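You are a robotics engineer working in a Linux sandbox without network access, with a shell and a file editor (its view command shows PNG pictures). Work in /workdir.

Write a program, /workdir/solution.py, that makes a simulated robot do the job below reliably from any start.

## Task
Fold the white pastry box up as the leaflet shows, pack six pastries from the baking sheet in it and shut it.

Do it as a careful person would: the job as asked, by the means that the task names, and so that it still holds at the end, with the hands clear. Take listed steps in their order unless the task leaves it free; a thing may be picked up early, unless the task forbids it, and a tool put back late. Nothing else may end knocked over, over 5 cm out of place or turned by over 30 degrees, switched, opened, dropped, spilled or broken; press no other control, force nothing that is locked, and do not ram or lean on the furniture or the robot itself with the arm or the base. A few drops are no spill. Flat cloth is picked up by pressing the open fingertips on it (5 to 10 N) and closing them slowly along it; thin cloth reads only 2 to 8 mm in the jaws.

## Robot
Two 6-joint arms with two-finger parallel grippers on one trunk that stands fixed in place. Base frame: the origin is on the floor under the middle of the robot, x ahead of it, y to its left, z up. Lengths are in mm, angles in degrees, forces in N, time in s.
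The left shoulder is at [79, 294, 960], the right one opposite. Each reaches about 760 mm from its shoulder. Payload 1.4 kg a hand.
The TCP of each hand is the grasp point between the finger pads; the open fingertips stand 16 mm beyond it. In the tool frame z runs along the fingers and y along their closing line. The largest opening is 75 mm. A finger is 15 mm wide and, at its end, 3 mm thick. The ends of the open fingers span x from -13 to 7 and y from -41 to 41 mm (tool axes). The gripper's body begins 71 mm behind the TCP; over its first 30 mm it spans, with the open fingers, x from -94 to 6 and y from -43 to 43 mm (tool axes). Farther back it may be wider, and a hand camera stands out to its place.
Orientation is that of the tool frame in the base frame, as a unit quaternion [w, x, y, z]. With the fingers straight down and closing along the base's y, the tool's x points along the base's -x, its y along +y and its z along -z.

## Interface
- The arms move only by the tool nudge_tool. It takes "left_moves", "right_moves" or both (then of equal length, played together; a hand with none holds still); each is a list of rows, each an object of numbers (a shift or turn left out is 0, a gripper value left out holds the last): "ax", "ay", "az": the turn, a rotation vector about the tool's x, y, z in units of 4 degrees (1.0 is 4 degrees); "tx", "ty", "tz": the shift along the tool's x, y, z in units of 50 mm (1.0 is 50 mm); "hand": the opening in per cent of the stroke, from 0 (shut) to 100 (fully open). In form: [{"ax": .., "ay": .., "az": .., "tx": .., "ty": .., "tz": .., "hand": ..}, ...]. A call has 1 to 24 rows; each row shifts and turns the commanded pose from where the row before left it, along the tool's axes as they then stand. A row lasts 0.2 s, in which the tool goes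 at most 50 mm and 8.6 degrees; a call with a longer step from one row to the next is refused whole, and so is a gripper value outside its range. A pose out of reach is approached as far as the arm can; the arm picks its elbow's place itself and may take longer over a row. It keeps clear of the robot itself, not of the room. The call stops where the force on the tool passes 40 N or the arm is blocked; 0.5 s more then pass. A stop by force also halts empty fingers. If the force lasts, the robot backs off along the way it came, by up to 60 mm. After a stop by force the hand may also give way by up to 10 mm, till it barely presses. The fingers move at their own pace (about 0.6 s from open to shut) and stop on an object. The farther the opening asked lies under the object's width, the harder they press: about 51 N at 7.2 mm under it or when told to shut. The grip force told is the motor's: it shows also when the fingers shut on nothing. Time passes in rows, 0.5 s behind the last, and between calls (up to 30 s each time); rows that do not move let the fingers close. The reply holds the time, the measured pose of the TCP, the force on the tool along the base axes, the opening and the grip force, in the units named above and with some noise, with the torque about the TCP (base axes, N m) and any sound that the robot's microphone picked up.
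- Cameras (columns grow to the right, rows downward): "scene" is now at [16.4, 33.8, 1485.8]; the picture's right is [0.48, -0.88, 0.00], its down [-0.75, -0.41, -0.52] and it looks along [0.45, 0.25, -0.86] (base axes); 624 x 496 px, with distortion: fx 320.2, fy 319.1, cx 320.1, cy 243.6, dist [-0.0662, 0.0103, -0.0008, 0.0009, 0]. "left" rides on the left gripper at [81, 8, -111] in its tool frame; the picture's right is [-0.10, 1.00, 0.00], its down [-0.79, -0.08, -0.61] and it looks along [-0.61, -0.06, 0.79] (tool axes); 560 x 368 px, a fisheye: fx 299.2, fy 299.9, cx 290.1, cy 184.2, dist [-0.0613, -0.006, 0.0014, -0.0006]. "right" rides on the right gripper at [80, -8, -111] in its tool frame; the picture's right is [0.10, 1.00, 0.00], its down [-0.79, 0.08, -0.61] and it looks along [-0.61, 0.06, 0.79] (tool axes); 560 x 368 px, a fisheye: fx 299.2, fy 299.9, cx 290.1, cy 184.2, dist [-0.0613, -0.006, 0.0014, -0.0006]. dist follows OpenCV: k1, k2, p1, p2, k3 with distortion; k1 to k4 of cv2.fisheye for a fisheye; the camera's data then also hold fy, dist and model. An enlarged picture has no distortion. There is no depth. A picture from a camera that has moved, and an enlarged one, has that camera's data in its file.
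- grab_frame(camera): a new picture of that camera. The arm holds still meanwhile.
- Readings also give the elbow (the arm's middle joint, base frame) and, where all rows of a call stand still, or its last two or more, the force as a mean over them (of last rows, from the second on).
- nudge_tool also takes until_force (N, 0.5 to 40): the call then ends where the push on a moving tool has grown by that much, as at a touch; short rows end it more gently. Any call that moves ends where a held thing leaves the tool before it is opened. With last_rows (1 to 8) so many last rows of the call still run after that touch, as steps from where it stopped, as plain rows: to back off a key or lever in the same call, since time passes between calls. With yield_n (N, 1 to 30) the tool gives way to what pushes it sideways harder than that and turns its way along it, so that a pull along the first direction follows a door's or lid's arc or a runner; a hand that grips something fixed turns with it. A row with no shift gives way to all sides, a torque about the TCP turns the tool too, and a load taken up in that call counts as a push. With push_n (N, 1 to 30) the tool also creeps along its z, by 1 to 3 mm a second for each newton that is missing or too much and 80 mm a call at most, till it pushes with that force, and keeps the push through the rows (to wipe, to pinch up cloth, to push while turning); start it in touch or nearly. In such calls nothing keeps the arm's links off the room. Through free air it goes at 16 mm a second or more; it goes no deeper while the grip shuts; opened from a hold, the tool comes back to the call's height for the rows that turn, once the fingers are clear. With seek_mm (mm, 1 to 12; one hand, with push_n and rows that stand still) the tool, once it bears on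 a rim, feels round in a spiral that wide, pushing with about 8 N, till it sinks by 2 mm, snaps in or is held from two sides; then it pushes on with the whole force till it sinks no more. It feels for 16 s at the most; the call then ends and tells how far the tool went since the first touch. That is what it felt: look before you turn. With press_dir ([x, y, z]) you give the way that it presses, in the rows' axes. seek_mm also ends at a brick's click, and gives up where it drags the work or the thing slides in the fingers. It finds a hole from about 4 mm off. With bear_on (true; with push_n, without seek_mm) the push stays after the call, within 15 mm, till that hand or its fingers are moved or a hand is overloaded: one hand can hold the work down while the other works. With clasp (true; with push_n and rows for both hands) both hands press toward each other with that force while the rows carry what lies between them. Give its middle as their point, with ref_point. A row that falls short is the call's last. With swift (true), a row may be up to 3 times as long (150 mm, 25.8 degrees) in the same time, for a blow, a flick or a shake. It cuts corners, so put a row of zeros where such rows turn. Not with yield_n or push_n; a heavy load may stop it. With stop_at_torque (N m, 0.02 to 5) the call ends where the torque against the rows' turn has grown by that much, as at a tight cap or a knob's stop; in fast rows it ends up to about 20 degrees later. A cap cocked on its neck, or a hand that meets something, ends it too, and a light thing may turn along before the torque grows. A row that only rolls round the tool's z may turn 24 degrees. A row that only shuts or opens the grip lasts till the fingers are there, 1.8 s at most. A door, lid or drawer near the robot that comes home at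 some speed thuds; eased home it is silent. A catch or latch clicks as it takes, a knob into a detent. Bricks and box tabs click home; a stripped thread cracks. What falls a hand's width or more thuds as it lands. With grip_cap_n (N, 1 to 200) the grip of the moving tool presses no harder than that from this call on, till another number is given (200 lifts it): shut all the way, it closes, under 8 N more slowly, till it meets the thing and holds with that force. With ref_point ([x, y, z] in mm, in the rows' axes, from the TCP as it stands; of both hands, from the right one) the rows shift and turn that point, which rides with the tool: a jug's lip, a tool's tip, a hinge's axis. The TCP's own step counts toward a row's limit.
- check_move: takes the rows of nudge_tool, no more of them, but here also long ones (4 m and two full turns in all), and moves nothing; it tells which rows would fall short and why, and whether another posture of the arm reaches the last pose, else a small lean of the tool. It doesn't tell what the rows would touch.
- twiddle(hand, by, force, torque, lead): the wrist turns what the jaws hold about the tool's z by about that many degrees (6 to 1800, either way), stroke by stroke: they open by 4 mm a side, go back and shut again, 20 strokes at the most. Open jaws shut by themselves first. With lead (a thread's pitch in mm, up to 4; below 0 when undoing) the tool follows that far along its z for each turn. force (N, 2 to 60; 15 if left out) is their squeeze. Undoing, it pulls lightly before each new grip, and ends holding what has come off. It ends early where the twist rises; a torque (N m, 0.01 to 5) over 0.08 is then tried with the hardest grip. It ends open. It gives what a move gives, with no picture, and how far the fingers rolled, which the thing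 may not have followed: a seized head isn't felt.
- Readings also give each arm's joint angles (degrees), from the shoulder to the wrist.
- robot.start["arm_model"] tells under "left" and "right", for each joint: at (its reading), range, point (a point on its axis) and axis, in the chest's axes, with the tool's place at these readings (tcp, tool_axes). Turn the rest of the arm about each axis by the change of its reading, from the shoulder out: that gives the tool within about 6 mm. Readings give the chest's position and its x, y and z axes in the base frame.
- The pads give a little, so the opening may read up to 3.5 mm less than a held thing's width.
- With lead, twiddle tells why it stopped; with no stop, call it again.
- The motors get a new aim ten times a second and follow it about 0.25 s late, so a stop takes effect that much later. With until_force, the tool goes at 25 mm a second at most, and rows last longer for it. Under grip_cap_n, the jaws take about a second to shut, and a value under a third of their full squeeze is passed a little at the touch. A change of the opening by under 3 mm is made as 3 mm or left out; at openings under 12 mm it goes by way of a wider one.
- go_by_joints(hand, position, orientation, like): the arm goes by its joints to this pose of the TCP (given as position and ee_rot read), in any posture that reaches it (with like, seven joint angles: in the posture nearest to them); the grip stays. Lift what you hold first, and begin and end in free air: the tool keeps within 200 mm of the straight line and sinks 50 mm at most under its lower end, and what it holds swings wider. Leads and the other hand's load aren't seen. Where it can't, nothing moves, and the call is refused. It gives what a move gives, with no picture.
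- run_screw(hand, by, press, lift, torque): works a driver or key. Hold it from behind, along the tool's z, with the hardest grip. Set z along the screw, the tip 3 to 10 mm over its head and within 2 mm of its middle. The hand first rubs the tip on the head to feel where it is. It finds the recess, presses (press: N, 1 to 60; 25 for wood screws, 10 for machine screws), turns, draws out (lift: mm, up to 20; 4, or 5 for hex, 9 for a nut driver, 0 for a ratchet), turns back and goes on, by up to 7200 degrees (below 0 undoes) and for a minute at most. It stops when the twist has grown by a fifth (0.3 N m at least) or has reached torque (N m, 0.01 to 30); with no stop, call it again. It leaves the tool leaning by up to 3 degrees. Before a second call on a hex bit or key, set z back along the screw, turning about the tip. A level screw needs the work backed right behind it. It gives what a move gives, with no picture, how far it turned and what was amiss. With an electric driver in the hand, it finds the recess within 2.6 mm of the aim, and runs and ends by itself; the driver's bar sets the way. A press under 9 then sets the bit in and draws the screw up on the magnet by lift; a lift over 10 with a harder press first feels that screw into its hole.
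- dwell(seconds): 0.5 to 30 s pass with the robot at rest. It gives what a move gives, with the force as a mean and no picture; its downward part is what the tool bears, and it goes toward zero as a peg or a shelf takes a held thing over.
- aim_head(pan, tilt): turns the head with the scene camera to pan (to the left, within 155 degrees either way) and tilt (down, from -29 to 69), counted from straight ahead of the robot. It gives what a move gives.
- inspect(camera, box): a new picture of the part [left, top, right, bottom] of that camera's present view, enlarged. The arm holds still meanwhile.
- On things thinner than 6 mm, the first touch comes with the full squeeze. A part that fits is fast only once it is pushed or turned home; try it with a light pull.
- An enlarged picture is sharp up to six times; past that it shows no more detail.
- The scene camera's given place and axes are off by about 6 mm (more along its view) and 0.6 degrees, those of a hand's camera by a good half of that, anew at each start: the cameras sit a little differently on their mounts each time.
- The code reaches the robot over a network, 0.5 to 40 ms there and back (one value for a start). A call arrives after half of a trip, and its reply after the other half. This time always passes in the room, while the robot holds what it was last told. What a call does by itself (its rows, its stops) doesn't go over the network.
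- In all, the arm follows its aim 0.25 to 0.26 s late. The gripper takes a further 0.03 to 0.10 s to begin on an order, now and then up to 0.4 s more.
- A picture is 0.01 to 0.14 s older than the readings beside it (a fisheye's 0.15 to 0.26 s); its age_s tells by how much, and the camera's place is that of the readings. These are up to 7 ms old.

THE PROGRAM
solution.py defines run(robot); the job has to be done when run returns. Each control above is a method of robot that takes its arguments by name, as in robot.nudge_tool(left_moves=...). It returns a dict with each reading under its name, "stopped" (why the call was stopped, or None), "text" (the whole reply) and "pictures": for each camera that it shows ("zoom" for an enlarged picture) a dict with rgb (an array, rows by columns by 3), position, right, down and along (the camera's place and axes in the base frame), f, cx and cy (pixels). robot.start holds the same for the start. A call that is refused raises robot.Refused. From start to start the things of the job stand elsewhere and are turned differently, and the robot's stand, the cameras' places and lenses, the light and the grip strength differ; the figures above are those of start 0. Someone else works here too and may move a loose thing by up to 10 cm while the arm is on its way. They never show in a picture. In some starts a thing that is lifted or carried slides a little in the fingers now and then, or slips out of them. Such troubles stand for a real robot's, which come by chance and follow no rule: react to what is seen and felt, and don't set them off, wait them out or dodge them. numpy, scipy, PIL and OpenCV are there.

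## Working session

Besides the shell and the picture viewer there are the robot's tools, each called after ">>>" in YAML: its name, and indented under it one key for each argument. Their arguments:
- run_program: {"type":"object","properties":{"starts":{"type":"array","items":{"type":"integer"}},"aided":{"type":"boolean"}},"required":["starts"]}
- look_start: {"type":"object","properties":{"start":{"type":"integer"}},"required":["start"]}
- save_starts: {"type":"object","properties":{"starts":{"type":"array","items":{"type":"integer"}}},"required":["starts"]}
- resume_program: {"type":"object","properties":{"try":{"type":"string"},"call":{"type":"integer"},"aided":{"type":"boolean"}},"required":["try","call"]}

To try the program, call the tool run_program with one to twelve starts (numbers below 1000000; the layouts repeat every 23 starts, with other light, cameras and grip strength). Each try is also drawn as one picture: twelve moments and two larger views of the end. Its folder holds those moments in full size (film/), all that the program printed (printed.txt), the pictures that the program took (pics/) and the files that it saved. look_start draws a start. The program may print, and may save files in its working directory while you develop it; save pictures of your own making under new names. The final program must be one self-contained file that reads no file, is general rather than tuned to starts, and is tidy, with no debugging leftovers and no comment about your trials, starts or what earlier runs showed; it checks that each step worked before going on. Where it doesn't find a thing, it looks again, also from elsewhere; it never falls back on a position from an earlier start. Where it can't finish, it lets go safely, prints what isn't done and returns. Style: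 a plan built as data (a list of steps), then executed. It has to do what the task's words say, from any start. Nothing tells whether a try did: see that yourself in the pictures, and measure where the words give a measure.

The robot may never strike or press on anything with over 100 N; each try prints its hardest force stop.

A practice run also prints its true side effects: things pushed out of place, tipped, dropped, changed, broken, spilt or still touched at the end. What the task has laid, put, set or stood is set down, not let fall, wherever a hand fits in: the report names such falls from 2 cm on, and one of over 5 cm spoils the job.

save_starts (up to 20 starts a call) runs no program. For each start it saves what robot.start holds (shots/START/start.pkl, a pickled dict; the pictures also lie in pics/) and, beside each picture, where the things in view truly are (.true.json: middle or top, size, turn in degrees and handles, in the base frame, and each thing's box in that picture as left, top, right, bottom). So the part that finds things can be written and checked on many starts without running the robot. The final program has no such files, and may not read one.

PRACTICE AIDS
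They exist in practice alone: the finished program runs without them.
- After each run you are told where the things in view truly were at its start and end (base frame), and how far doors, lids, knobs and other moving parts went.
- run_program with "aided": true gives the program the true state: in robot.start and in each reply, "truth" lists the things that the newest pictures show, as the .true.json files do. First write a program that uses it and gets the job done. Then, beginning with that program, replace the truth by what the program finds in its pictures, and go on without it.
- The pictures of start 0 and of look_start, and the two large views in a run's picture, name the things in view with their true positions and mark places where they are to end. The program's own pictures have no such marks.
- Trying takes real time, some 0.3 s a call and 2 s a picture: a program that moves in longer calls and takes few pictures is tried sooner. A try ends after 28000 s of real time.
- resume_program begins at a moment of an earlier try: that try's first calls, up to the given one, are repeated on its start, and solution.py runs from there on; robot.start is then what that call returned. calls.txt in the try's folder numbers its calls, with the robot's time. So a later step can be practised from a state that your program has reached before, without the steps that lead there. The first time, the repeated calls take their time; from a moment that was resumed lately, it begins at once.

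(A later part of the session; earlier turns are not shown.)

```bash
cd /workdir; cat src/e_fold.py
```

```text
# ---------------------------------------------------------------- moves of the hands

HOVER = TABLE + 110


def finger(side, gap):
    return TIP + Y * side * gap / 2


def above(aim, height=HOVER):
    return aim.shifted(Z * max(height - aim.point[2], 0), force=np.zeros(3))


def park_aim(arm):
    return Aim(vec(290, arm.side * 520, TABLE + 200), downward(arm.side * 35, 15), STROKE)


@dataclass
class Grasp:
    """Where and how the fingers pinch a panel."""
    name: str
    length: float
    side: int
    along: float = 0.0
    slant: float = 0.0
    depth: float = 14.0

    def aim(self, box, fold, push=0.0, moment=0.0):
        crease = box.crease(self.name).slid(self.along)
        inward = crease.axis * np.sin(np.radians(self.slant)) - crease.way(fold) * np.cos(np.radians(self.slant))
        return Aim(crease.point(fold, self.length), frame(inward, self.side * crease.way(fold + 90)), 0,
                   TIP - Z * self.depth, -Z * push, crease.axis * moment)

    def entry(self, box, fold):
        """The open fingers astride the edge of the panel as it now stands."""
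        angle, crease = box.fold(self.name), box.crease(self.name).slid(self.along)
        aside = self.depth * np.tan(np.radians(fold - angle))
        return replace(self.aim(box, fold), point=crease.point(angle, self.length) + crease.way(fold + 90) * aside / 2, gap=22 + aside)


class Job:
    def __init__(self, body, eyes, box):
        self.body, self.eyes, self.box = body, eyes, box
        self.left, self.right = body.arms

    def look(self, tag=''):
        self.box = self.eyes.look(self.box, tag)
        return self.box

    def expect(self, name, angle):
        self.box = self.box.folded({name: angle})

    def rise(self, arm, height=HOVER):
        self.body.go(arm, above(arm.aim, height))

    def park(self, arm):
        self.body.travel({arm: park_aim(arm)})

    def hold_still(self, seconds):
        self.body.take(self.body.robot.dwell(seconds=seconds))

    def press(self, arm, aim):
        """Come down gently on the aim's point and take up its force."""
        free = replace(aim, force=np.zeros(3))
        self.body.go(arm, free.shifted(Z * 9))
        self.body.go(arm, free, aim, pace=6)

    def unpress(self, arm, height=TABLE + 70):
        """Take the force off where the hand now is, then lift it."""
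        here = replace(arm.aim, point=arm.pose(arm.aim.at)[0])
        self.body.go(arm, replace(here, force=np.zeros(3)).shifted(Z * 2), pace=15)
        self.rise(arm, height)

    def lever(self, crease, length, angle, to=90, most=40, force=17, stay=2):
        """Prise a panel up by its edge while the other fingertip holds the card down behind its crease."""
        arm, flat = self.left, angle < 5
        back = 8.5 if flat else min(40, STROKE - 7 - length * np.cos(np.radians(angle)))
        anchor = crease.origin - back * crease.out + Z * (CARD / 2)

        def reach(fold):
            edge = crease.point(fold, length) - anchor
            return np.hypot(edge @ crease.out, edge[2]), np.arctan2(edge[2], edge @ crease.out)

        span, rise = reach(angle)
        height = span * np.sin(rise + (np.arcsin(CARD / span) if flat else 0))
        stroke = [(np.degrees(rise - np.arcsin(height / span)), np.sqrt(span ** 2 - height ** 2))
                  for span, rise in map(reach, np.arange(angle, to + 1, 5))]
        stroke = [(lean, gap) for lean, gap in stroke if lean <= most]
        wide = min(STROKE, stroke[0][1] + 9)

        def aim(side, lean, gap, spread, push):
            axes = turn(crease.axis * lean) @ frame(-Z, side * crease.out)
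            return Aim(anchor + Z, axes, gap, finger(-side, spread), -push * Z)

        (first, opening), (last, _) = stroke[0], stroke[-1]
        side = arm.best([1, -1], lambda way: [aim(way, lean, wide, wide, force) for lean in (first - 1, last)])
        self.body.travel({arm: above(aim(side, first - 1, wide, wide, 0), TABLE + 70)})
        self.press(arm, aim(side, first - 1, wide, wide, force))
        self.body.go(arm, aim(side, first, opening - 9, opening, force), rest=2, grip_cap_n=15 if flat else 9)
        log('  lever', angle, 'back', back, 'gap', arm.gap, 'exp', vec(*stroke[0]), arm.miss())
        tight = opening - arm.gap + (6 if flat else 2.5)
        self.body.go(arm, *[aim(side, lean, gap - tight, gap, force) for lean, gap in stroke[1::2] + stroke[-1:]], pace=20)
        log('    gap', arm.gap, 'exp', vec(*stroke[-1]), arm.miss(), arm.push())
        self.look('  in')
        if stay:
            self.hold_still(stay)
        self.body.go(arm, aim(side, last, STROKE, STROKE, 0.6 * force), aim(side, last, STROKE, STROKE, 0), pace=15, rest=1)
        self.rise(arm, TABLE + 70)

    def pinch(self, arm, entry, held=None, grip=25):
        """Go in along the fingers and shut them on the card."""
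        self.body.go(arm, entry.shifted(-entry.axes[:, 2] * 30), entry, pace=20)
        self.body.go(arm, replace(entry, gap=0), rest=1, grip_cap_n=grip)
        self.body.go(arm, replace(held or entry, gap=0), rest=2, pace=8)
        log('  pinch', arm.gap, arm.miss(), arm.push())
        if not 1.2 < arm.gap < 6:
            raise Failed("the fingers missed the card")

    def take(self, name, length, then, folds=(35, 45, 55, 65, 75, 90), depth=14.0, things=None):
        """Pinch a panel by its edge so that the aims of then(grasp) are in reach."""
        arm, box, angle = self.left, self.box, self.box.fold(name)
        width = 25 if "lid" in name else 42

        def aims(option):
            grasp, fold = option
            entry = grasp.entry(box, fold)
            return [entry.shifted(-entry.axes[:, 2] * 30), entry, grasp.aim(box, fold)] + then(grasp)

        options = [(Grasp(name, length, side, along, slant, depth), max(fold, angle)) for fold in folds if fold <= angle + 38
                   for slant in (0, 20, -20, 35, -35) for along in (0, width, -width) for side in (1, -1)]
        grasp, fold = option = arm.best(options, aims, things=things)
        log('  take', option)
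        over, entry, held = aims(option)[:3]
        self.body.travel({arm: above(over, TABLE + 70)})
        self.pinch(arm, entry, held)
        self.expect(name, fold)
        return grasp

    def swing(self, grasp, to, push=3, moment=0.0):
        """Fold the pinched panel to that angle."""
        first = self.box.fold(grasp.name)
        self.body.go(self.left, *[grasp.aim(self.box, fold, push, moment) for fold in np.linspace(first, to, 2 + int(abs(to - first) / 15))[1:]], pace=20)
        self.expect(grasp.name, to)

    def carry(self, grasp, poses):
        """Move the box over the table by the pinched panel."""
        aims, fold = [], self.box.fold(grasp.name)
        for pose in poses:
            steps = 1 + int(abs(wrap(pose.yaw - self.box.yaw)) / 10)
            aims += [grasp.aim(self.box.toward(pose, share), fold) for share in np.arange(1, steps + 1) / steps]
            self.box = self.box.toward(pose, 1)
        self.body.go(self.left, grasp.aim(self.box, fold) if not aims else aims[0], *aims[1:], pace=25)

    def drop(self, grasp):
        aim = grasp.aim(self.box, self.box.fold(grasp.name))
        self.body.go(self.left, aim)
        self.body.go(self.left, *[replace(aim, gap=40)] * 3, aim.shifted(-aim.axes[:, 2] * 45, gap=40))

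    def prise(self, name, hinge, edge, enough):
        """Lever a flat panel's edge up till it rests at that angle about the crease of the panel `hinge`."""
        for _ in range(6):
            box = self.look(name)
            crease = box.folded({PANELS[hinge].parent: 0}).crease(hinge)
            reach = box.on(name, edge) - crease.origin
            length, angle = np.hypot(reach @ crease.out, reach[2]), np.degrees(np.arctan2(reach[2], reach @ crease.out))
            if angle >= enough:
                return
            crease = crease.slid(-25 * np.sign(crease.axis @ (crease.origin - self.left.points[0])))
            self.lever(crease, length, angle, most=34 if angle < 5 else 40)
            self.expect(name, box.fold(name) + 14)

    def tip_up(self, name, stage, then, to=91, seconds=10, push=7):
        """Hold the box by a side and tip it onto its flat front or back wall, so that the table folds that wall."""
        arm, box, crease = self.left, self.box, stage.crease(name)

        def grasp(option):
            wall, slant, inside = option
            way = np.sign(stage.crease(wall).axis @ crease.out)
            side = 1 if (Grasp(wall, 43.1, 1).aim(stage, 89).axes[:, 0] @ crease.out) < 0 else -1
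            return Grasp(wall, 43.1, side, way * (76.7 - inside), way * slant, 25)

        def tipped(option, angle, force=push):
            return grasp(option).aim(stage, 89).turned(crease.origin, -crease.axis * angle, force=-Z * force)

        def aims(option):
            entry = replace(grasp(option).entry(box, 89), gap=26)
            return [entry.shifted(-entry.axes[:, 2] * 40), entry, grasp(option).aim(box, 89), grasp(option).aim(then, 89)] + [
                tipped(option, angle) for angle in np.linspace(0, to, 7)]

        option = arm.best([(wall, slant, 56) for slant in (38, 42, 34) for wall in ("left side", "right side")], aims)
        over, entry, held, last, *path = aims(option)
        log('  tip', option)
        self.body.travel({arm: above(over, TABLE + 90)})
        self.body.go(arm, over)
        self.pinch(arm, entry, held, grip=200)
        self.body.go(arm, tipped(option, 0, 0), pace=25)
        self.body.go(arm, *path, pace=14)
        self.hold_still(seconds)
        self.body.go(arm, *[tipped(option, share * to, force) for share, force in ((0.82, 5), (0.66, 3), (0.44, 0), (0.22, 0), (0, 0))], last, pace=14)
        self.body.go(arm, *[replace(last, gap=30)] * 3, last.shifted(-last.axes[:, 2] * 40, gap=30))
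        self.box = box.toward(then, 1)
        self.expect(name, 0.55 * to)

    def hold(self, arm, spots, others, force=9, leans=(30, 40, 50)):
        """Press the box on the table with the shut fingers, clear of the other hand's aims."""
        def aims(option):
            spot, lean, swing, roll = option
            point = self.box.at(*spot, CARD)
            away = turn(Z * swing) @ unit((point - arm.points[0]) * vec(1, 1, 0))
            axes = frame(away * np.sin(np.radians(lean)) - Z * np.cos(np.radians(lean)), cross(Z, away)) @ turn(Z * roll)
            corners = TIP + np.array([(x, y, 0) for x in (-5, 6) for y in (-2.5, 2.5)])
            aim = Aim(point, axes, 0, corners[np.argmin(corners @ axes[2])], -Z * force)
            return [above(aim, TABLE + 70), aim]

        if arm.aim.force.any():
            if cKDTree(np.vstack([aim.hull() for aim in others])).query(arm.aim.hull())[0].min() > 35:
                return
            self.unpress(arm, TABLE + 70)
        options = [(spot, lean, swing, roll) for lean in leans for swing in (0, 25, -25, 70, -70)
                   for roll in (0, 180, 90, -90) for spot in spots]
        option = arm.best(options, aims, others + [self.body.other(arm).aim], self.box.cloud())
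        over, aim = aims(option)
        self.body.travel({arm: over})
        self.press(arm, aim)
        log('  hold', option, arm.miss(), 'F', arm.push())

    def twist(self, name, spot, to, seconds=8, push=0):
        """Pinch an ear from above, stand its side upright and roll the hand about its crease."""
        arm, angle = self.left, self.box.fold(name)
        upright = self.box.folded({PANELS[name].parent: 89})

        def aim(side, fold, gap=0, force=0):
            box = upright.folded({name: fold})
            return Aim(box.on(name, spot), frame(-Z, side * box.crease(name).way(fold + 90)), gap, TIP - vec(7, 0, 11), -Z * force)

        def arc(side, first, last):
            return [aim(side, fold, force=push) for fold in np.linspace(first, last, 2 + int(abs(last - first) / 14))]

        side = arm.best([1, -1], lambda way: [aim(way, angle).shifted(Z * 35)] + arc(way, angle, to)[::2] + [aim(way, to)])
        entry = replace(aim(side, angle, 26), point=self.box.on(name, spot))
        path = arm.swing_to(entry.shifted(Z * 35)) + arc(side, angle, to)
        self.hold(self.right, [(u, v) for v in (-140, -155) for u in (0, -45, 45, -80, 80)], path)
        self.body.travel({arm: entry.shifted(Z * 35)})
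        self.pinch(arm, entry, aim(side, angle))
        self.body.go(arm, *arc(side, angle, to), pace=20)
        log('  twisted', arm.miss(), arm.push(), turn_of(arm.pose()[1] @ arm.aim.axes.T))
        self.hold_still(seconds)
        self.look(' twisted')
        rest = 0.57 * to + 5
        self.body.go(arm, *arc(side, to, rest), aim(side, rest), pace=20)
        self.body.go(arm, *[aim(side, rest, 24)] * 3, aim(side, rest, 24).shifted(Z * 35))
        self.expect(name, 0.57 * to)

    def roll_over(self):
        """Push the inner wall over with one fingertip, then squeeze it against the front wall."""
        arm, box, rest = self.right, self.box, self.box.fold("front wall")
        crease = box.crease("front wall")
        stages = [(rest, 0, 0, 15, 0), (75, 3, 2, 15, 1.5), (88, 10, 8, 15, 3.5), (89, 25, 13, 17, 5), (90, 44, 13, 20, 6), (90, 62, 15, 23, 7.5),
                  (90, 80, 18, 23, 10), (90, 92, 26, 20, 12), (90, 94, 42, 16, 11), (90, 92, 62, 8, 6), (90, 90, 90, 0, 2)]

        def aim(option, front, top, inner, tilt, force):
            u, side, lean = option
            folded = box.folded({"front wall": front, "wall top": top, "inner wall": inner})
            point, way = folded.on("inner wall", (u, -153, 0)), crease.way(front + top + inner + 90)
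            axes = turn(-crease.axis * tilt) @ turn(box.axes[:, 1] * lean) @ frame(-Z, -side * crease.out)
            gap = 62 if top < 85 else (CARD / 2 + (crease.origin - point) @ crease.out) / np.cos(np.radians(tilt)) + 8 * (inner < 30)
            return Aim(point, axes, gap, finger(side, gap) + X * (6 if axes[2, 0] < 0 else -5), force * (way if top < 70 else -Z))

        def aims(option):
            path = [aim(option, *stage) for stage in stages]
            near = path[0].shifted(crease.out * 22)
            return [near.shifted(Z * 50), near] + path

        options = [(u, side, lean) for lean in (-20, -30, -40) for u in (0, -25, -55) for side in (1, -1)]
        option = arm.best(options, lambda option: aims(option)[::2],
                          things=box.cloud("front wall", "wall top", "inner wall", "left front ear", "right front ear"))
        log('  roll', option)
        path = aims(option)
        self.hold(self.left, [(u, 35) for u in (0, 30, -30)], path, 18, (12, 20))
        self.body.travel({arm: path[0]})
        self.body.go(arm, *path[1:3], pace=15, grip_cap_n=25)
        gain = 1.0
        for stage, aim in zip(stages[1:], path[3:]):
            self.body.insist(arm, replace(aim, force=aim.force * gain), pace=8)
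            log('  ', stage, 'gain', gain, 'miss', arm.miss() @ box.axes, 'F', arm.push() @ box.axes, 'gap', arm.gap, aim.gap)
            self.look(' roll')
            if aim.gap == 62:
                gain = np.clip(0.5 * gain + 0.5 * (arm.push() @ unit(aim.force)) / np.linalg.norm(aim.force), 0.6, 1.8)
        self.body.insist(arm, replace(arm.aim, gap=0), rest=3, grip_cap_n=200)
        self.look(' squeezed')
        log(arm.gap, arm.miss())
        base = replace(arm.aim.about(TIP), point=arm.pose()[0])
        for cap, push in ((25, 20), (14, 20), (200, 0)):
            self.body.insist(arm, replace(base, force=-Z * push), rest=3, grip_cap_n=cap, pace=12)
            log(cap, push, arm.gap, arm.miss(), arm.push(), self.body.reply['right_gripper_force'])
            self.look(' pushed')
        self.body.go(arm, *[replace(arm.aim.about(TIP * vec(1, 0, 1)), gap=30, force=np.zeros(3))] * 3)
        self.body.go(arm, arm.aim.shifted(-arm.aim.axes[:, 2] * 60))

    def crease_flap(self, name, moment, to, seconds):
        """Pinch a flap of the raised lid, lay the lid on the table and bend the flap well over."""
        arm, box = self.left, self.box
        flat = box.folded({"back wall": 0, "lid": 0})
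        grasp = self.take(name, 35.1, lambda grasp: [grasp.aim(flat, fold, 8, moment) for fold in (60, 105, min(to, 150))], (25, 36), 12,
                          flat.cloud(name, "lid"))
        start, raised = self.box.fold(name), box.fold("back wall")
        self.body.go(arm, *[grasp.aim(flat.folded({"back wall": raised * (1 - share)}), start + (70 - start) * share, 6 * share, moment * share)
                            for share in (0.33, 0.67, 1)], pace=20, grip_cap_n=200)
        self.box = flat.folded({name: 70})
        self.swing(grasp, to, 8, moment)
        log('   ', arm.miss() @ box.axes, arm.push() @ box.axes)
        self.look(' swung')
        self.hold_still(seconds)
        self.box = flat.folded({name: to})
        self.swing(grasp, 0.58 * to + 3, 2)
        self.box = box.folded({name: 0.58 * to})
        self.drop(grasp)
        self.rise(arm, TABLE + 130)

    def iron(self, name, length, moment, seconds):
        """Press a standing flap flat with the sloping edge of the shut fingers."""
        arm, box = self.left, self.box
        flat = box.folded({"back wall": 0, "lid": 0})
        rest = box.fold(name)

        def aim(option, shape, fold, slope=0, share=0.0):
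            along, lean = option
            crease, level = shape.crease(name).slid(along), flat.crease(name)
            axes = turn(level.axis * 28) @ turn(level.out * lean) @ frame(-Z, cross(-Z, level.out))
            return Aim(crease.point(fold, length), axes, 0, vec(-14, 0, 4), share * 1000 * moment / length * level.way(270 - slope))

        def aims(option):
            touch = aim(option, box, rest)
            return [touch.shifted(Z * 35), touch, aim(option, flat, rest, 10, 0.3)] + [
                aim(option, flat, *stage) for stage in ((rest + 12, 21, 1.4), (118, 21, 1.25), (145, 18, 1.15), (165, 10, 1.4), (176, 3, 2))]

        option = arm.best([(along, lean) for lean in (0, 12, -12) for along in (0, 25, -25)], aims)
        log('  iron', option)
        over, *path = aims(option)
        self.body.travel({arm: above(over, TABLE + 130)})
        self.body.go(arm, over, path[0], pace=15)
        for step in path[1:]:
            self.body.insist(arm, step, pace=12)
            log('   ', arm.miss() @ box.axes, arm.push() @ box.axes)
            self.look(' iron')
        self.hold_still(seconds)
        self.body.go(arm, *[aim(option, flat, *stage) for stage in ((165, 10, 0.9), (140, 15, 0.55), (115, 10, 0.25), (100, 0, 0))],
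                     aim(option, box, 100), over, pace=14)
        self.box = box.folded({name: 100})

    def shut(self):
        """Swing the lid over by its flap, then tuck the flap in with one hand while the other backs the box."""
        left, right, box = self.left, self.right, self.box
        crease, rest, flap = box.crease("back wall"), box.fold("back wall"), box.fold("lid flap")
        back, across = crease.out, crease.axis
        raising = [(rest, 0, 28), (28, 3, 28), (44, 7, 28), (60, 10, 28), (76, 11, 28), (88, 14, 32), (90, 28, 38), (90, 43, 44), (90, 57, 46)]
        plane = np.array([back, Z])

        def tool(tilt, lean):
            return turn(across * tilt) @ turn(back * lean) @ frame(-Z, back)

        def clamp(option):
            aim = Aim(box.at(option[0], -73.3, 26), tool(0, option[1]), 26)
            return [aim.shifted(-aim.axes[:, 2] * 45), aim]

        def lifts(u):
            aims = []
            for wall, lid, tilt in raising:
                shape = box.folded({"back wall": wall, "lid": lid, "lid flap": flap + 2})
                point, normal = shape.on("lid flap", (u, 278, 0)), shape.crease("lid flap").way(flap + 92)
                lever = cross(across, point - shape.crease("lid" if wall > 80 else "back wall").origin) @ normal
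                aims.append(Aim(point, tool(-tilt, min(0, 1.2 * (tilt - 38))), 0, TIP - Y * 2, normal * 160 / lever))
            near = aims[0].shifted(back * 18, force=np.zeros(3))
            return [near.shifted(Z * 45), near] + aims

        def astride(option, lid, inside, tilt, gap, down=0.0, push=0.0):
            u, lean = option
            hinge = box.folded({"back wall": 90}).crease("lid")
            point = box.folded({"back wall": 90, "lid": lid}).on("lid", (u, 263 - inside, 0))
            axes, force = tool(tilt, lean), down * hinge.way(lid + 90) - push * hinge.way(lid)
            return Aim(point, axes, gap, finger(1, gap) + X * 5, force, cross(-gap * axes[:, 1] / 1000, -push * hinge.way(lid)))

        def tucks(option):
            return [astride(option, 57, 25, 28, STROKE).shifted(Z * 35 - back * 25), astride(option, 57, 25, 28, STROKE, 2),
                    astride(option, 65, 37, 7, 38, 0.5, 8), astride(option, 91, 36, 18, STROKE, 12)]

        def backing(tilt, force):
            axes = turn(-across * tilt) @ frame(-Z, cross(-Z, back))
            return Aim(box.at(tuck[0], 78, 33), axes, 50, TIP - X * 4, -force * (back + 0.3 * Z))

        def backs(tilt):
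            return [backing(tilt, 0).shifted(Z * 70 + back * 30), backing(tilt, 0).shifted(back * 20), backing(tilt, 16)]

        over, held = clamp(right.best([(u, lean) for lean in (-35, -25, -45) for u in (-60, -40, -78)], clamp,
                                      things=box.on("left side", FACES["left side"])))
        tuck = right.best([(u, lean) for lean in (-25, -15) for u in (-50, -40)], tucks)
        lift = 70
        stop = left.best([42, 35], backs, tucks(tuck)[1:])
        log('  shut', tuck, lift, stop)
        path = lifts(lift)
        self.body.travel({right: above(over, TABLE + 100), left: left.over(path[0], TABLE + 150)})
        self.body.go(right, over, held, pace=20)
        self.body.go(right, replace(held, gap=0), rest=1, grip_cap_n=40)
        self.body.go(right, replace(held, gap=0, force=-4 * Z), pace=10)
        self.body.go(left, *path[:2], pace=20)
        drift = self.body.guide(left, path[1], np.zeros(3), plane)
        for stage, aim in zip(raising[1:], path[3:]):
            drift = self.body.guide(left, aim, drift, plane, 1 + 2 * (stage == raising[-1]))
            if stage[0] == 88:
                away = held.shifted(Z * 12 - held.axes[:, 2] * 20)
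                self.body.go(right, held, held, held, away, away.shifted(Z * 20 - back * 90))
        self.box = self.box.folded({"back wall": 90, "lid": 57})
        lid = self.look(' lid').fold("lid")
        box = self.box
        near = astride(tuck, lid - 4, 25, 28, STROKE)
        self.body.travel({right: tucks(tuck)[0]})
        drift = self.body.guide(right, near, np.zeros(3), plane)
        self.look(' near')
        self.body.go(right, astride(tuck, lid + 1, 25, 28, STROKE).shifted(drift), pace=8)
        self.body.move({right: [astride(tuck, lid + 1, 25, 28, STROKE, 1.5).shifted(drift)], left: [left.aim.shifted(Z * 10, force=np.zeros(3))]}, pace=6)
        self.body.go(left, left.aim.shifted(Z * 30 + back * 60), pace=20)
        hinge = box.folded({"back wall": 90}).crease("lid")
        lid = self.look(' handed').fold("lid")
        lower = (hinge.origin - right.pose(near.at)[0]) @ hinge.way(lid + 90) - CARD / 2
        log('  lower', lower)
        drift = drift - lower * hinge.way(lid + 90)
        self.body.travel({left: backs(stop)[0]})
        self.body.go(left, backs(stop)[1], backing(stop, 0.5), pace=15)
        for stage in [(61, 25, 17, STROKE, 1.5, 0), (64, 23, 7, 52, 1.5, 0), (64, 25, 6, 40, 1, 2), (64, 32, 6, 38, 0.5, 5), (65, 37, 7, 38, 0.5, 7.5),
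                      (70, 38, 11, 38, 0.5, 8.5), (75, 38, 15, 38, 1, 8.5), (80, 38, 15, 38, 1.5, 8.5)]:
            aim, way = astride(tuck, *stage), hinge.way(stage[0] + 90)
            aim = aim.shifted(-lower * way)
            self.body.move({right: [aim.shifted(drift + lower * way)], left: [backing(stop, max(0.5, aim.force @ back))]}, pace=8, grip_cap_n=200)
            miss = right.pose(aim.at)[0] - aim.point
            drift = drift - 0.7 * (miss @ way) * way
            log('  ', vec(*stage), 'miss', vec(miss @ hinge.way(stage[0]), miss @ way), 'F', right.push() @ box.axes, aim.force @ box.axes, 'gap', right.gap,
                turn_of(right.pose()[1] @ aim.axes.T) @ across)
            self.look(' tuck')
        self.body.move({right: [astride(tuck, 81, 36, 8, 44, 3).shifted(drift)], left: [backing(stop, 0.5)]}, pace=8)
        self.look(' let')
        self.body.go(right, *[astride(tuck, *stage).shifted(drift) for stage in ((81, 32, 8, STROKE, 3), (86, 32, 14, STROKE, 6), (91, 32, 16, STROKE, 14))], pace=8)
        self.look(' home')
        self.body.move({right: [astride(tuck, 91, 32, 16, STROKE, 14, 4).shifted(drift)], left: [backing(stop, 9)]}, pace=8)
        self.hold_still(10)
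        self.look(' pressed')
        with suppress(Stopped):
            self.body.move({right: [astride(tuck, 91, 32, 16, STROKE, 8).shifted(drift)], left: [backing(stop, 0)]}, pace=8)
        self.body.go(left, *backs(stop)[1::-1], pace=15)
        self.look(' free')
        self.unpress(right, TABLE + 100)
        self.body.travel({left: park_aim(left), right: park_aim(right)})
```

>>> resume_program:
  try: "048_start20"
  call: 381
  aided: true

```text
start 20: the program crashed; ended at 736 s after 39 calls; force stops 0; side effects: bake box lid is still touched; bake box flap is still touched; picture: runs/053_start20/film.png
truly, at the start (base frame, mm): white pastry box middle [400.0, 192.0, 741.0], turned -70.0 degrees; pastry middle [473.0, -276.0, 753.0], turned -50.0 degrees; white pastry box inside top [402.0, 192.0, 743.0], turned -70.0 degrees; pastry middle [435.0, -173.0, 753.0], turned -81.0 degrees; pastry middle [539.0, -135.0, 753.0], turned -74.0 degrees; pastry middle [468.0, -102.0, 753.0], turned 19.0 degrees; pastry middle [402.0, -243.0, 753.0], turned 92.0 degrees; pastry middle [506.0, -205.0, 753.0], turned 41.0 degrees; white pastry box inner wall middle [261.0, 142.0, 741.0], turned to -0.0 degrees (shut 90.0, open 0.0); white pastry box wall top middle [284.0, 150.0, 741.0], turned to -0.0 degrees (shut 90.0, open 0.0); white pastry box front wall middle [307.0, 159.0, 741.0], turned to -0.0 degrees (shut 90.0, open 0.0); white pastry box right front ear middle [347.0, 42.0, 741.0], turned to 0.0 degrees (shut 90.0, open 0.0); white pastry box right side middle [441.0, 76.0, 741.0], turned to 0.0 degrees (shut 90.0, open 0.0); white pastry box left front ear middle [264.0, 274.0, 741.0], turned to -0.0 degrees (shut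 90.0, open 0.0); white pastry box left side middle [359.0, 308.0, 741.0], turned to 0.0 degrees (shut 90.0, open 0.0); white pastry box back wall middle [493.0, 225.0, 741.0], turned to -0.0 degrees (shut 90.0, open 0.0)
truly, at the end (base frame, mm): white pastry box middle [401.0, 249.0, 741.0], turned 10.0 degrees; pastry middle [473.0, -276.0, 753.0], turned -50.0 degrees; white pastry box inside top [400.0, 250.0, 743.0], turned 10.0 degrees; pastry middle [435.0, -173.0, 753.0], turned -81.0 degrees; pastry middle [539.0, -135.0, 753.0], turned -74.0 degrees; pastry middle [468.0, -102.0, 753.0], turned 19.0 degrees; pastry middle [402.0, -243.0, 753.0], turned 92.0 degrees; pastry middle [506.0, -205.0, 753.0], turned 41.0 degrees; white pastry box left back ear middle [312.0, 308.0, 763.0], turned to 89.3 degrees (shut 90.0, open 0.0); white pastry box back wall middle [387.0, 325.0, 763.0], turned to 86.6 degrees (shut 90.0, open 0.0); white pastry box lid flap middle [414.0, 173.0, 821.0], turned to 12.5 degrees (shut 90.0, open 0.0); white pastry box wall top middle [413.0, 176.0, 785.0], turned to 79.9 degrees (shut 90.0, open 0.0); white pastry box left front ear middle [340.0, 164.0, 763.0], turned to 89.5 degrees (shut 90.0, open 0.0); white pastry box inner wall middle [413.0, 180.0, 765.0], turned to 99.0 degrees (shut 90.0, open 0.0); white pastry box front wall middle [414.0, 173.0, 763.0], turned to 89.4 degrees (shut 90.0, open 0.0); white pastry box left lid wing middle [305.0, 235.0, 787.0], turned to 89.7 degrees (shut 90.0, open 0.0)
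truly, parts that move: white pastry box inner wall turns from 90 (shut) to 0 (open) degrees: -0 at the start, -0 to 100.2 on the way, 99 at the end; white pastry box wall top turns from 90 (shut) to 0 (open) degrees: -0 at the start, -0 to 80.3 on the way, 79.9 at the end; white pastry box front wall turns from 90 (shut) to 0 (open) degrees: -0 at the start, -0 to 89.6 on the way, 89.4 at the end; white pastry box right front ear turns from 90 (shut) to 0 (open) degrees: 0 at the start, 0 to 0 on the way, 0 at the end; white pastry box right side turns from 90 (shut) to 0 (open) degrees: 0 at the start, 0 to 90 on the way, 90 at the end; white pastry box left front ear turns from 90 (shut) to 0 (open) degrees: -0 at the start, -0 to 89.5 on the way, 89.5 at the end; white pastry box left side turns from 90 (shut) to 0 (open) degrees: 0 at the start, 0 to 89.7 on the way, 89.7 at the end; white pastry box back wall turns from 90 (shut) to 0 (open) degrees: -0 at the start, -0 to 90.6 on the way, 86.6 at the end
Traceback (most recent call last):
  File "solution.py", line 1305, in run
    job.shut(); job.look('shut'); job.hold_still(30); job.look('shut')
    ~~~~~~~~^^
  File "solution.py", line 1206, in shut
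    self.body.move({right: [aim.shifted(drift + lower * way)], left: [backing(stop, max(0.5, aim.force @ back))]}, pace=8, grip_cap_n=200)
    ~~~~~~~~~~~~~~^^^^^^^^^^^^^^^^^^^^^^^^^^^^^^^^^^^^^^^^^^^^^^^^^^^^^^^^^^^^^^^^^^^^^^^^^^^^^^^^^^^^^^^^^^^^^^^^^^^^^^^^^^^^^^^^^^^^^^^^
  File "solution.py", line 396, in move
    self.play({arm: part + [{"hand": part[-1]["hand"]}] * rest for arm, part in rows.items()}, **options)
    ~~~~~~~~~^^^^^^^^^^^^^^^^^^^^^^^^^^^^^^^^^^^^^^^^^^^^^^^^^^^^^^^^^^^^^^^^^^^^^^^^^^^^^^^^^^^^^^^^^^^^
  File "solution.py", line 376, in play
    raise Stopped(f"a move was {self.reply['stopped']}")
<run_path>.Stopped: a move was stopped in row 2 (right hand): the arm was blocked (hand on something outside); the commanded pose is now the measured one
```

```bash
cd /workdir; cat src/d_see.py dev/devlib.py dev/xr.py dev/xc.py dev/x3.py dev/x4.py dev/x5.py dev/x6.py; cat dev/lg dev/mk
```

```text
# ---------------------------------------------------------------- cameras

@dataclass
class View:
    """A picture with its camera's place and axes (columns: right, down, along)."""
    lens: dict
    place: np.ndarray
    axes: np.ndarray
    hidden: np.ndarray = None       # pixels where the robot itself may show

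    @classmethod
    def of(cls, picture):
        axes = np.column_stack([picture["right"], picture["down"], picture["along"]])
        return cls(picture, np.array(picture["position"], float), Rotation.from_matrix(axes).as_matrix())

    @property
    def rgb(self):
        return self.lens["rgb"]

    def moved(self, change):
        return replace(self, place=self.place + change[:3], axes=turn(change[3:]) @ self.axes)

    def pixels(self, points):
        lens, local = self.lens, (np.asarray(points, float) - self.place) @ self.axes
        depth = np.maximum(local[..., 2], 1.0)
        x, y = local[..., 0] / depth, local[..., 1] / depth
        if lens.get("model") == "fisheye":
            radius = np.maximum(np.hypot(local[..., 0], local[..., 1]), 1e-9)
            angle = np.minimum(np.arctan2(radius, local[..., 2]), 1.6)
            scale = angle * (1 + sum(k * angle ** (2 * i + 2) for i, k in enumerate(lens["dist"]))) / radius
            x, y = local[..., 0] * scale, local[..., 1] * scale
        elif lens.get("model") == "radial":
            k1, k2, p1, p2, k3 = lens["dist"]
            square = x * x + y * y
            gain = 1 + k1 * square + k2 * square ** 2 + k3 * square ** 3
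            x, y = (x * gain + 2 * p1 * x * y + p2 * (square + 2 * x * x),
                    y * gain + 2 * p2 * x * y + p1 * (square + 2 * y * y))
        return np.stack([lens["f"] * x + lens["cx"], lens.get("fy", lens["f"]) * y + lens["cy"]], -1)


def sample(image, pixels, outside=None):
    columns, rows = np.ascontiguousarray(np.moveaxis(pixels, -1, 0), np.float32)
    if outside is None:
        return cv2.remap(image, columns, rows, cv2.INTER_LINEAR, borderMode=cv2.BORDER_REPLICATE)
    return cv2.remap(image, columns, rows, cv2.INTER_NEAREST, borderValue=outside)


def hand_parts(gap):
    """Corners of convex pieces that enclose the gripper, in the tool frame."""
    finger = [(6, 0, 16), (-5, 0, 16), (6, 2.5, 16), (-5, 2.5, 16), (6, 0, -12), (6, 6, -12), (-28, 6, -12), (-28, 0, -12)]
    root = finger[4:] + [(6, 25, -55), (6, 0, -65), (-65, 25, -52), (-90, 25, -65), (-90, 0, -65), (6, 25, -65)]
    parts = [(np.array(part, float) + vec(0, gap / 2, 0)) * vec(1, side, 1) for side in (1, -1) for part in (finger, root)]
    return parts + [np.array([(x, y, z) for x in (-94, 8) for y in (-45, 45) for z in (-64, -100)], float)]


def filled(corners):
    first, second = np.triu_indices(len(corners), 1)
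    return np.vstack([corners] + [corners[first] * t + corners[second] * (1 - t) for t in (0.25, 0.5, 0.75)])


def paint(view, parts, grow):
    mask = np.zeros(view.rgb.shape[:2], np.uint8)
    for corners in parts:
        pixels = np.clip(view.pixels(filled(corners)), -4000, 4000)
        cv2.fillConvexPoly(mask, cv2.convexHull(pixels.round().astype(np.int32)), 1)
    return cv2.dilate(mask, np.ones((2 * grow + 1, 2 * grow + 1), np.uint8))


def picture_normals(view, points, normals, tangents):
    """Pixels of edge points, and the edges' normals there."""
    pixels = view.pixels(points)
    along = view.pixels(points + tangents) - pixels
    across = unit(np.stack([-along[:, 1], along[:, 0]], -1) + 1e-9)
    return pixels, across * np.sign(((view.pixels(points + normals) - pixels) * across).sum(1))[:, None]


def find_steps(image, hidden, pixels, across, reach):
    """How far along its normal each point's step from bright to dark lies, and whether there is one."""
    offsets = np.arange(-reach - 1, reach + 1.01, 0.5)
    line = pixels[:, None] + offsets[None, :, None] * across[:, None]
    beside = np.stack([-across[:, 1], across[:, 0]], -1)[:, None]
    profile = sum(sample(image, line + k * beside) for k in (-1.5, 0, 1.5)) / 3
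    blocked = sample(hidden, line, 1)[:, 2:-2] > 0
    drop = profile[:, :-4] - profile[:, 4:]
    clear = (drop / (profile[:, :-4] + profile[:, 4:] + 20) > 0.06) & ~blocked
    offsets, index = offsets[2:-2], np.arange(len(pixels))
    best = np.clip(np.argmax(drop * clear * np.exp(-0.5 * (offsets / reach) ** 2), 1), 1, len(offsets) - 2)
    before, peak, after = drop[index, best - 1], drop[index, best], drop[index, best + 1]
    fraction = np.clip((before - after) / (2 * np.minimum(before - 2 * peak + after, -1e-6)), -1, 1)
    return offsets[best] + 0.5 * fraction, clear[index, best] & ~blocked[:, len(offsets) // 2]


def fit_outline(view, place, spread, reaches):
    """Fit the flat blank's outline. place(values) gives the view and the box that the values stand for.

    Returns the values, their information matrix, and the numbers of matched and of found edge points.
    """
    image = cv2.GaussianBlur(view.rgb[..., 2].astype(np.float32), (0, 0), 0.6)
    values, prior = np.zeros(len(spread)), np.asarray(spread, float) ** -2

    def project(trial):
        seen, box = place(trial)
        return seen.pixels(box.at(FLAT_POINTS))

    for reach in reaches:
        seen, box = place(values)
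        normals = FLAT_NORMALS @ box.axes.T
        pixels, across = picture_normals(seen, box.at(FLAT_POINTS), normals, cross(Z, normals))
        offsets, found = find_steps(image, view.hidden, pixels, across, reach)
        slopes = np.stack([((project(values + 0.01 * e) - pixels) * across).sum(1) / 0.01 for e in np.eye(len(values))], 1)
        slopes, offsets, change = slopes[found], offsets[found], np.zeros(len(values))
        for scale in reach / vec(2, 4, 6, 8):
            weights = (1 + ((offsets - slopes @ change) / max(scale, 0.4)) ** 2) ** -1.5 / max(scale, 0.7) ** 2 / 3
            information = slopes.T @ (slopes * weights[:, None]) + np.diag(prior)
            change = np.linalg.solve(information, slopes.T @ (weights * offsets) - values * prior)
        values = values + change
    return values, information, int((np.abs(offsets - slopes @ change) < 1).sum()), int(found.sum())


def fit_view(view, box, spread, reaches=(28, 20, 14, 9, 5, 3, 2, 2)):
    """Where the camera must be for the flat blank to show as it does."""
    change, *rest = fit_outline(view, lambda values: (view.moved(values), box), spread, reaches)
    return (view.moved(change), *rest)


@dataclass
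class HandShot:
    """A hand camera's picture with what is needed to place it once the arm's errors are known."""
    arm: Arm
    angles: np.ndarray
    read: View

    def view(self, offset, mount):
        tcp, axes = self.arm.chain(self.angles + offset)[:2]
        place, frame = self.arm.camera
        return replace(self.read, place=tcp + axes @ (place + mount[:3]), axes=axes @ turn(mount[3:]) @ frame)


def hand_shot(body, arm):
    view = View.of(body.robot.grab_frame(camera=arm.name)["pictures"][arm.name])
    axes = view.axes @ arm.camera[1].T
    tcp = view.place - axes @ arm.camera[0]
    view.hidden = paint(view, [part @ axes.T + tcp for part in hand_parts(arm.gap)], 9)
    arm.note(tcp, axes, arm.q)
    return HandShot(arm, arm.true_angles() - arm.offset, view)


def fit_arms(arms, sightings, box, known):
    """Joint offsets and camera mounts from views of the blank that were fitted with the blank at `box`."""
    spread = np.r_[np.tile([1, 0.8, 0.8, 2, 1.5, 2, 3, 3, 3, 0.3, 0.3, 0.3], 2), 15, 15, 2]

    def split(values):
        errors = {arm: (values[12 * i:12 * i + 6], values[12 * i + 6:12 * i + 12]) for i, arm in enumerate(arms)}
        return errors, Box(*(vec(box.x, box.y, box.yaw) + values[24:]))

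    def misfit(values):
        errors, true_box = split(values)
        parts = [values / spread]
        for shot, fitted, root in sightings:
            view = shot.view(*errors[shot.arm])
            shift = box.at(true_box.local(view.place)) - fitted.place
            parts.append(root @ np.r_[shift, turn_of(box.axes @ true_box.axes.T @ view.axes @ fitted.axes.T)])
        return np.concatenate(parts)

    result = least_squares(misfit, known, x_scale=spread, loss="soft_l1", f_scale=2.0, max_nfev=12)
    errors, true_box = split(result.x)
    return result.x, errors, true_box, np.sqrt(np.mean(np.r_[0, result.fun[len(spread):]] ** 2))


# ---- development helpers
import pickle, os, json, time
DRY=os.getcwd()=='/tmp/dry'
np.set_printoptions(precision=1,suppress=True,linewidth=220)
def r1(x): return round(float(x),1) if isinstance(x,(float,np.floating)) else x
def log(*a):
    with open('log.txt','a') as f: f.write(' '.join(str(r1(x)) for x in a)+'\n')
class Counted:
    def __init__(s,robot,n=0): s._r=robot; s.n=n; s.start=robot.start; s.Refused=robot.Refused; s.truth={}; s.note(robot.start)
    def note(s,r):
        s.fresh={}
        for t in r.get('truth') or []:
            n=t['name']; n=n[17:] if n.startswith('white pastry box ') else n
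            s.truth[n]=t; s.fresh[n]=t
    def __getattr__(s,k):
        f=getattr(s._r,k)
        def g(**kw):
            s.n+=1; r=f(**kw)
            if r.get('pictures'): s.note(r)
            return r
        return g
    def __getstate__(s): return {}
    def __setstate__(s,d): pass
def true_box(robot):
    t=robot.truth['white pastry box']
    return Box(t['centre'][0],t['centre'][1],t['yaw'],{k:v['now'] for k,v in robot.truth.items() if 'now' in v})
def checkpoint(name,body,**things):
    r=body.robot; body.robot=None; rep=body.reply; body.reply=None
    d=dict(n=r.n,truth=r.truth,arms=[{k:(vars(v) if isinstance(v,Aim) else v) for k,v in vars(a).items()} for a in body.arms],things=things)
    pickle.dump(d,open(f'ck_{name}.pkl','wb')); body.robot=r; body.reply=rep; log('CHECKPOINT',name,'call',r.n)
def restore(path,robot):
    d=pickle.load(open(path,'rb')); body=Body.__new__(Body); arms=[]
    for v in d['arms']:
        a=Arm.__new__(Arm); vars(a).update(v); a.aim=Aim(**v['aim']); arms.append(a)
    body.left,body.right=arms; body.arms=tuple(arms); body.robot=Counted(robot,d['n']); body.robot.truth=d['truth']; body.reply=robot.start
    return body,d['things']
def peek(body,point,half=60):
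    "zoomed scene picture round a point, for the true state"
    u=body.scene.pixels(point); body.robot.inspect(camera='scene',box=[int(u[0]-half),int(u[1]-half*.8),int(u[0]+half),int(u[1]+half*.8)])
    f=body.robot.fresh; b=f.get('white pastry box')
    return {k:v['now'] for k,v in f.items() if abs(v.get('now',0))>0.4},(b['centre'],b['yaw'],b['tilt']) if b else None
def exact_box(things,folds):
    "pose from the true pivots"
    t=things['white pastry box']; v=vec(t['centre'][0],t['centre'][1],t['yaw'])
    def res(p):
        b=Box(*p,folds); r=[*(p-v)*vec(1,1,1)]
        for k,h in things.items():
            if k in PANELS and 'pivot' in h and PANELS[k].parent in('base',):
                c=b.crease(k); d=np.array(h['pivot'])-c.origin; r+=[d[0],d[1]]
        return r
    return Box(*least_squares(res,v).x,folds)
class Oracle:
    "the true state in the gauge of the calibration"
    def __init__(s,body,scene,calibrated,true): s.body=body; s.scene=scene; s.cal=calibrated; s.true=true; s.box=calibrated; s.n=0
    def look(s,prior,tag=''):
        if DRY: log('look',tag); return prior
        r=s.body.robot; seen={}
        for v,h in((60,115),(-110,55),(230,55)):
            if v!=60 and not any(k not in seen for k,p in PANELS.items() if k!='base' and (p.outline[:,1].mean()<0)==(v<0)): continue
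            if v!=60 and tag.startswith(' '): continue
            u=s.scene.pixels(prior.at(0,v,30)); r.inspect(camera='scene',box=[int(u[0]-h),int(u[1]-h*.8),int(u[0]+h),int(u[1]+h*.8)]); seen.update(r.fresh)
        folds={**prior.folds,**{k:v['now'] for k,v in seen.items() if 'now' in v and k in PANELS}}
        t=exact_box(seen if 'white pastry box' in seen else r.truth,folds); p=s.cal.at(s.true.local(vec(t.x,t.y,TABLE)))
        s.box=Box(p[0],p[1],t.yaw+s.cal.yaw-s.true.yaw,folds)
        if abs(wrap(s.box.yaw-prior.yaw))>120: s.box.yaw=wrap(s.box.yaw+180)
        short=lambda k:''.join(w[0] for w in k.split())
        log(f'[{r.n} {s.body.reply["time_s"]:.0f}s] {tag}:',vec(s.box.x,s.box.y,s.box.yaw),'tilt',r.truth['white pastry box']['tilt'],' '.join(f'{short(k)}{"" if k in seen else "?"}={v:.0f}' for k,v in folds.items() if abs(v)>1.5))
        return s.box
def resume(path,robot):
    body,th=restore(path,robot)
    eyes=Oracle(body,View.of(th['scene']),Box(*th['box']),Box(*th.get('true',(400,192,-70))))
    return Job(body,eyes,Box(*th.get('now',th['box']),th.get('folds',{})))
def save(name,job):
    e=job.eyes; p=lambda b:(b.x,b.y,b.yaw)
    checkpoint(name,job.body,scene=e.scene.lens,box=p(e.cal),true=p(e.true),now=p(job.box),folds=job.box.folds)
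def move(job,goal,n='right side'):
    a=job.box.fold(n); g=job.take(n,43.1,lambda g:[g.aim(goal,89)],folds=(89,)); job.carry(g,[goal]); job.drop(g)
def calibration_aims(arm,box,count=8):
    rng=np.random.default_rng(1); found=[]
    for _ in range(1500):
        seen=box.at(rng.uniform(-60,60),rng.uniform(-110,110),0); away=seen-arm.points[0]
        axes=downward(np.degrees(np.arctan2(away[1],away[0]))+rng.uniform(-75,75),rng.uniform(-20,30),rng.uniform(-50,50))
        along=axes@arm.camera[1][:,2]; camera=seen-along*rng.uniform(220,330)
        aim=Aim(camera+axes@(TIP-arm.camera[0]),axes,STROKE)
        hand=np.vstack(hand_parts(STROKE)+[arm.camera[0],vec(-44,0,-180)])@axes.T+aim.tcp()
        if hand[:,2].min()<TABLE+55 or hand[:,0].min()<210 or hand[:,0].max()>600 or along[2]>-.55: continue
        q=arm.angles_for(aim,None,12)
        if q is not None: found.append((aim,q[0]))
        if len(found)>=80: break
    Q=np.array([q for _,q in found]); pick=[int(np.argmin(np.linalg.norm(Q-Q.mean(0),axis=1)))]
    while len(pick)<count: pick.append(int(np.argmax(np.min([np.linalg.norm(Q-Q[i],axis=1) for i in pick],axis=0))))
    order=[pick.pop(0)]
    while pick: order.append(pick.pop(int(np.argmin([np.abs(Q[i]-Q[order[-1]]).max() for i in pick]))))
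    return [found[i][0] for i in order]
def calibrate(body,box):
    sightings=[]; known=np.zeros(27); true=box
    for arm in body.arms:
        aims=calibration_aims(arm,box)
        body.travel({arm:aims[0].shifted(Z*70)})
        for aim in aims:
            body.travel({arm:aim},rest=1); shot=hand_shot(body,arm)
            v=shot.view(arm.offset,arm.mount); v=replace(v,place=box.at(true.local(v.place)),axes=box.axes@true.axes.T@v.axes)
            fitted,info,good,n=fit_view(v,box,[10,10,10,3,3,3])
            if good>=100 and good>=.8*n:
                root=np.linalg.cholesky(np.linalg.inv(np.linalg.inv(info)+np.diag([.6]*3+[.15]*3)**2)).T
                sightings.append((shot,fitted,root))
            log(arm.name,good,n,fitted.place-v.place,turn_of(fitted.axes@v.axes.T),'miss',arm.miss())
        body.travel({arm:aims[0].shifted(Z*70)}); body.travel({arm:park_aim(arm)})
    known,errors,true,rms=fit_arms(body.arms,sightings,box,known)
    for arm in body.arms:
        arm.offset,arm.mount=errors[arm]; arm.aim=Aim(*arm.pose(),arm.gap); log(arm.name,arm.offset,arm.mount)
    log('box',true,'rms',rms,'n',len(sightings))
    return true
def run(robot):
    job=resume('/workdir/runs/034_start20/ck_A.pkl',robot); L=job.left; R=job.right
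    job.box=job.box.folded({'right side':82,'right front ear':0,'right back ear':0})
    S=Box(400,290,-92); A=Box(395,250,-3); T=152
    n='right side'; g=job.take(n,43.1,lambda g:[g.aim(job.box.toward(S,.5),89),g.aim(S,89),g.aim(S,T,4)],folds=(89,))
    job.carry(g,[Box(390,260,-30),Box(400,290,-60),S]); job.swing(g,T,4); job.hold_still(10); job.look(' bent'); job.swing(g,90,2); job.drop(g); job.rise(L); job.look(' r')
    n='left side'; g=job.take(n,43.1,lambda g:[g.aim(job.box,T,4),g.aim(job.box,90),g.aim(job.box.toward(A,.5),90),g.aim(A,90)],folds=(89,))
    job.swing(g,T,4); job.hold_still(10); job.look(' bent'); job.swing(g,90,2); job.carry(g,[Box(400,290,-60),Box(390,260,-30),A]); job.drop(g); job.rise(L)
    job.look('sides'); save('sides',job)
    for n in('right back ear','right front ear','left back ear','left front ear'):
        job.look(' '+n); job.twist(n,(143 if 'right' in n else -143,104 if 'back' in n else -105,1.4),150,8,push=0)
    job.rise(L); job.unpress(R); job.park(R); job.look('ears'); save('ears',job)
    job.tip_up('front wall',Box(420,300,0),Box(420,250,15)); job.rise(L); job.look('front'); save('front',job)
    job.roll_over(); job.unpress(L); job.park(R); job.hold_still(5); job.look('rolled'); save('rolled',job)
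def carry_by(job,name,goal,via=()):
    g=job.take(name,43.1,lambda g:[g.aim(p,89) for p in (*via,goal)],folds=(89,)); job.carry(g,[*via,goal]); job.drop(g); job.rise(job.left)
def run(robot):
    job=resume('/workdir/runs/042_start20/ck_rolled.pkl',robot); L=job.left; R=job.right
    carry_by(job,'left side',Box(420,270,-7)); job.look(' moved')
    job.tip_up('back wall',Box(420,270,-7),Box(420,260,-3),to=48,seconds=1); job.rise(L); job.look('back'); 
    carry_by(job,'right side',Box(420,245,12)); job.look(' moved'); save('back',job)
    job.crease_flap('lid flap',18,4); job.look('flap'); save('flap',job)
    carry_by(job,'right side',Box(380,350,-90),[Box(400,300,-45)]); job.look('moved')
    job.crease_flap('right lid wing',13,2); job.look('wing')
    carry_by(job,'left side',Box(380,250,-90)); job.look('moved')
    job.crease_flap('left lid wing',13,2); job.look('wing'); save('wings',job)
    carry_by(job,'left side',Box(420,270,-7),[Box(400,280,-45)]); job.look('moved')
    job.tip_up('back wall',Box(420,270,-7),Box(420,260,-3)); job.rise(L); job.look('back')
    carry_by(job,'left side',Box(420,245,8)); job.look(' moved'); save('open',job)
def carry_by(job,name,goal,via=()):
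    g=job.take(name,43.1,lambda g:[g.aim(p,89) for p in (*via,goal)],folds=(89,)); job.carry(g,[*via,goal]); job.drop(g); job.rise(job.left)
def both(job,n,m):
    job.crease_flap(n,m,*((100,1) if 'flap' in n else (157,10))); job.look(n)
def run(robot):
    job=resume('/workdir/runs/043_start20/ck_back.pkl',robot); L=job.left; R=job.right
    carry_by(job,'right side',Box(460,245,15)); job.look(' moved')
    both(job,'lid flap',.36); save('flap',job)
    carry_by(job,'right side',Box(380,350,-90),[Box(400,300,-45)]); job.look('moved')
    both(job,'right lid wing',.25)
    carry_by(job,'left side',Box(380,250,-90)); job.look('moved')
    both(job,'left lid wing',.25); save('wings',job)
    carry_by(job,'left side',Box(410,235,8),[Box(400,280,-45)]); job.look('moved'); save('open',job)
    job.shut(); job.look('shut'); job.hold_still(30); job.look('shut')
def run(robot):
    job=resume('/workdir/runs/048_start20/ck_open.pkl',robot); L=job.left; R=job.right
    job.shut(); job.look('shut'); job.hold_still(30); job.look('shut')
#!/bin/bash
# last log, without the folds named by the first argument
d=$(ls -d /workdir/runs/*|tail -${2:-1}|head -1); date -u +%H:%M; sed -E "s/ (${1:-zz})\??=-?[0-9]+//g; s/Grasp\(name=|length=|, depth//g" $d/log.txt | cut -c1-170
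#!/bin/bash
cd /workdir; cat src/[a-z]_*.py dev/devlib.py $(for f in "$@"; do echo dev/$f; done) > solution.py; python3 -c "import ast,sys;exec(compile(open('solution.py').read(),'solution.py','exec'))" && echo built
```

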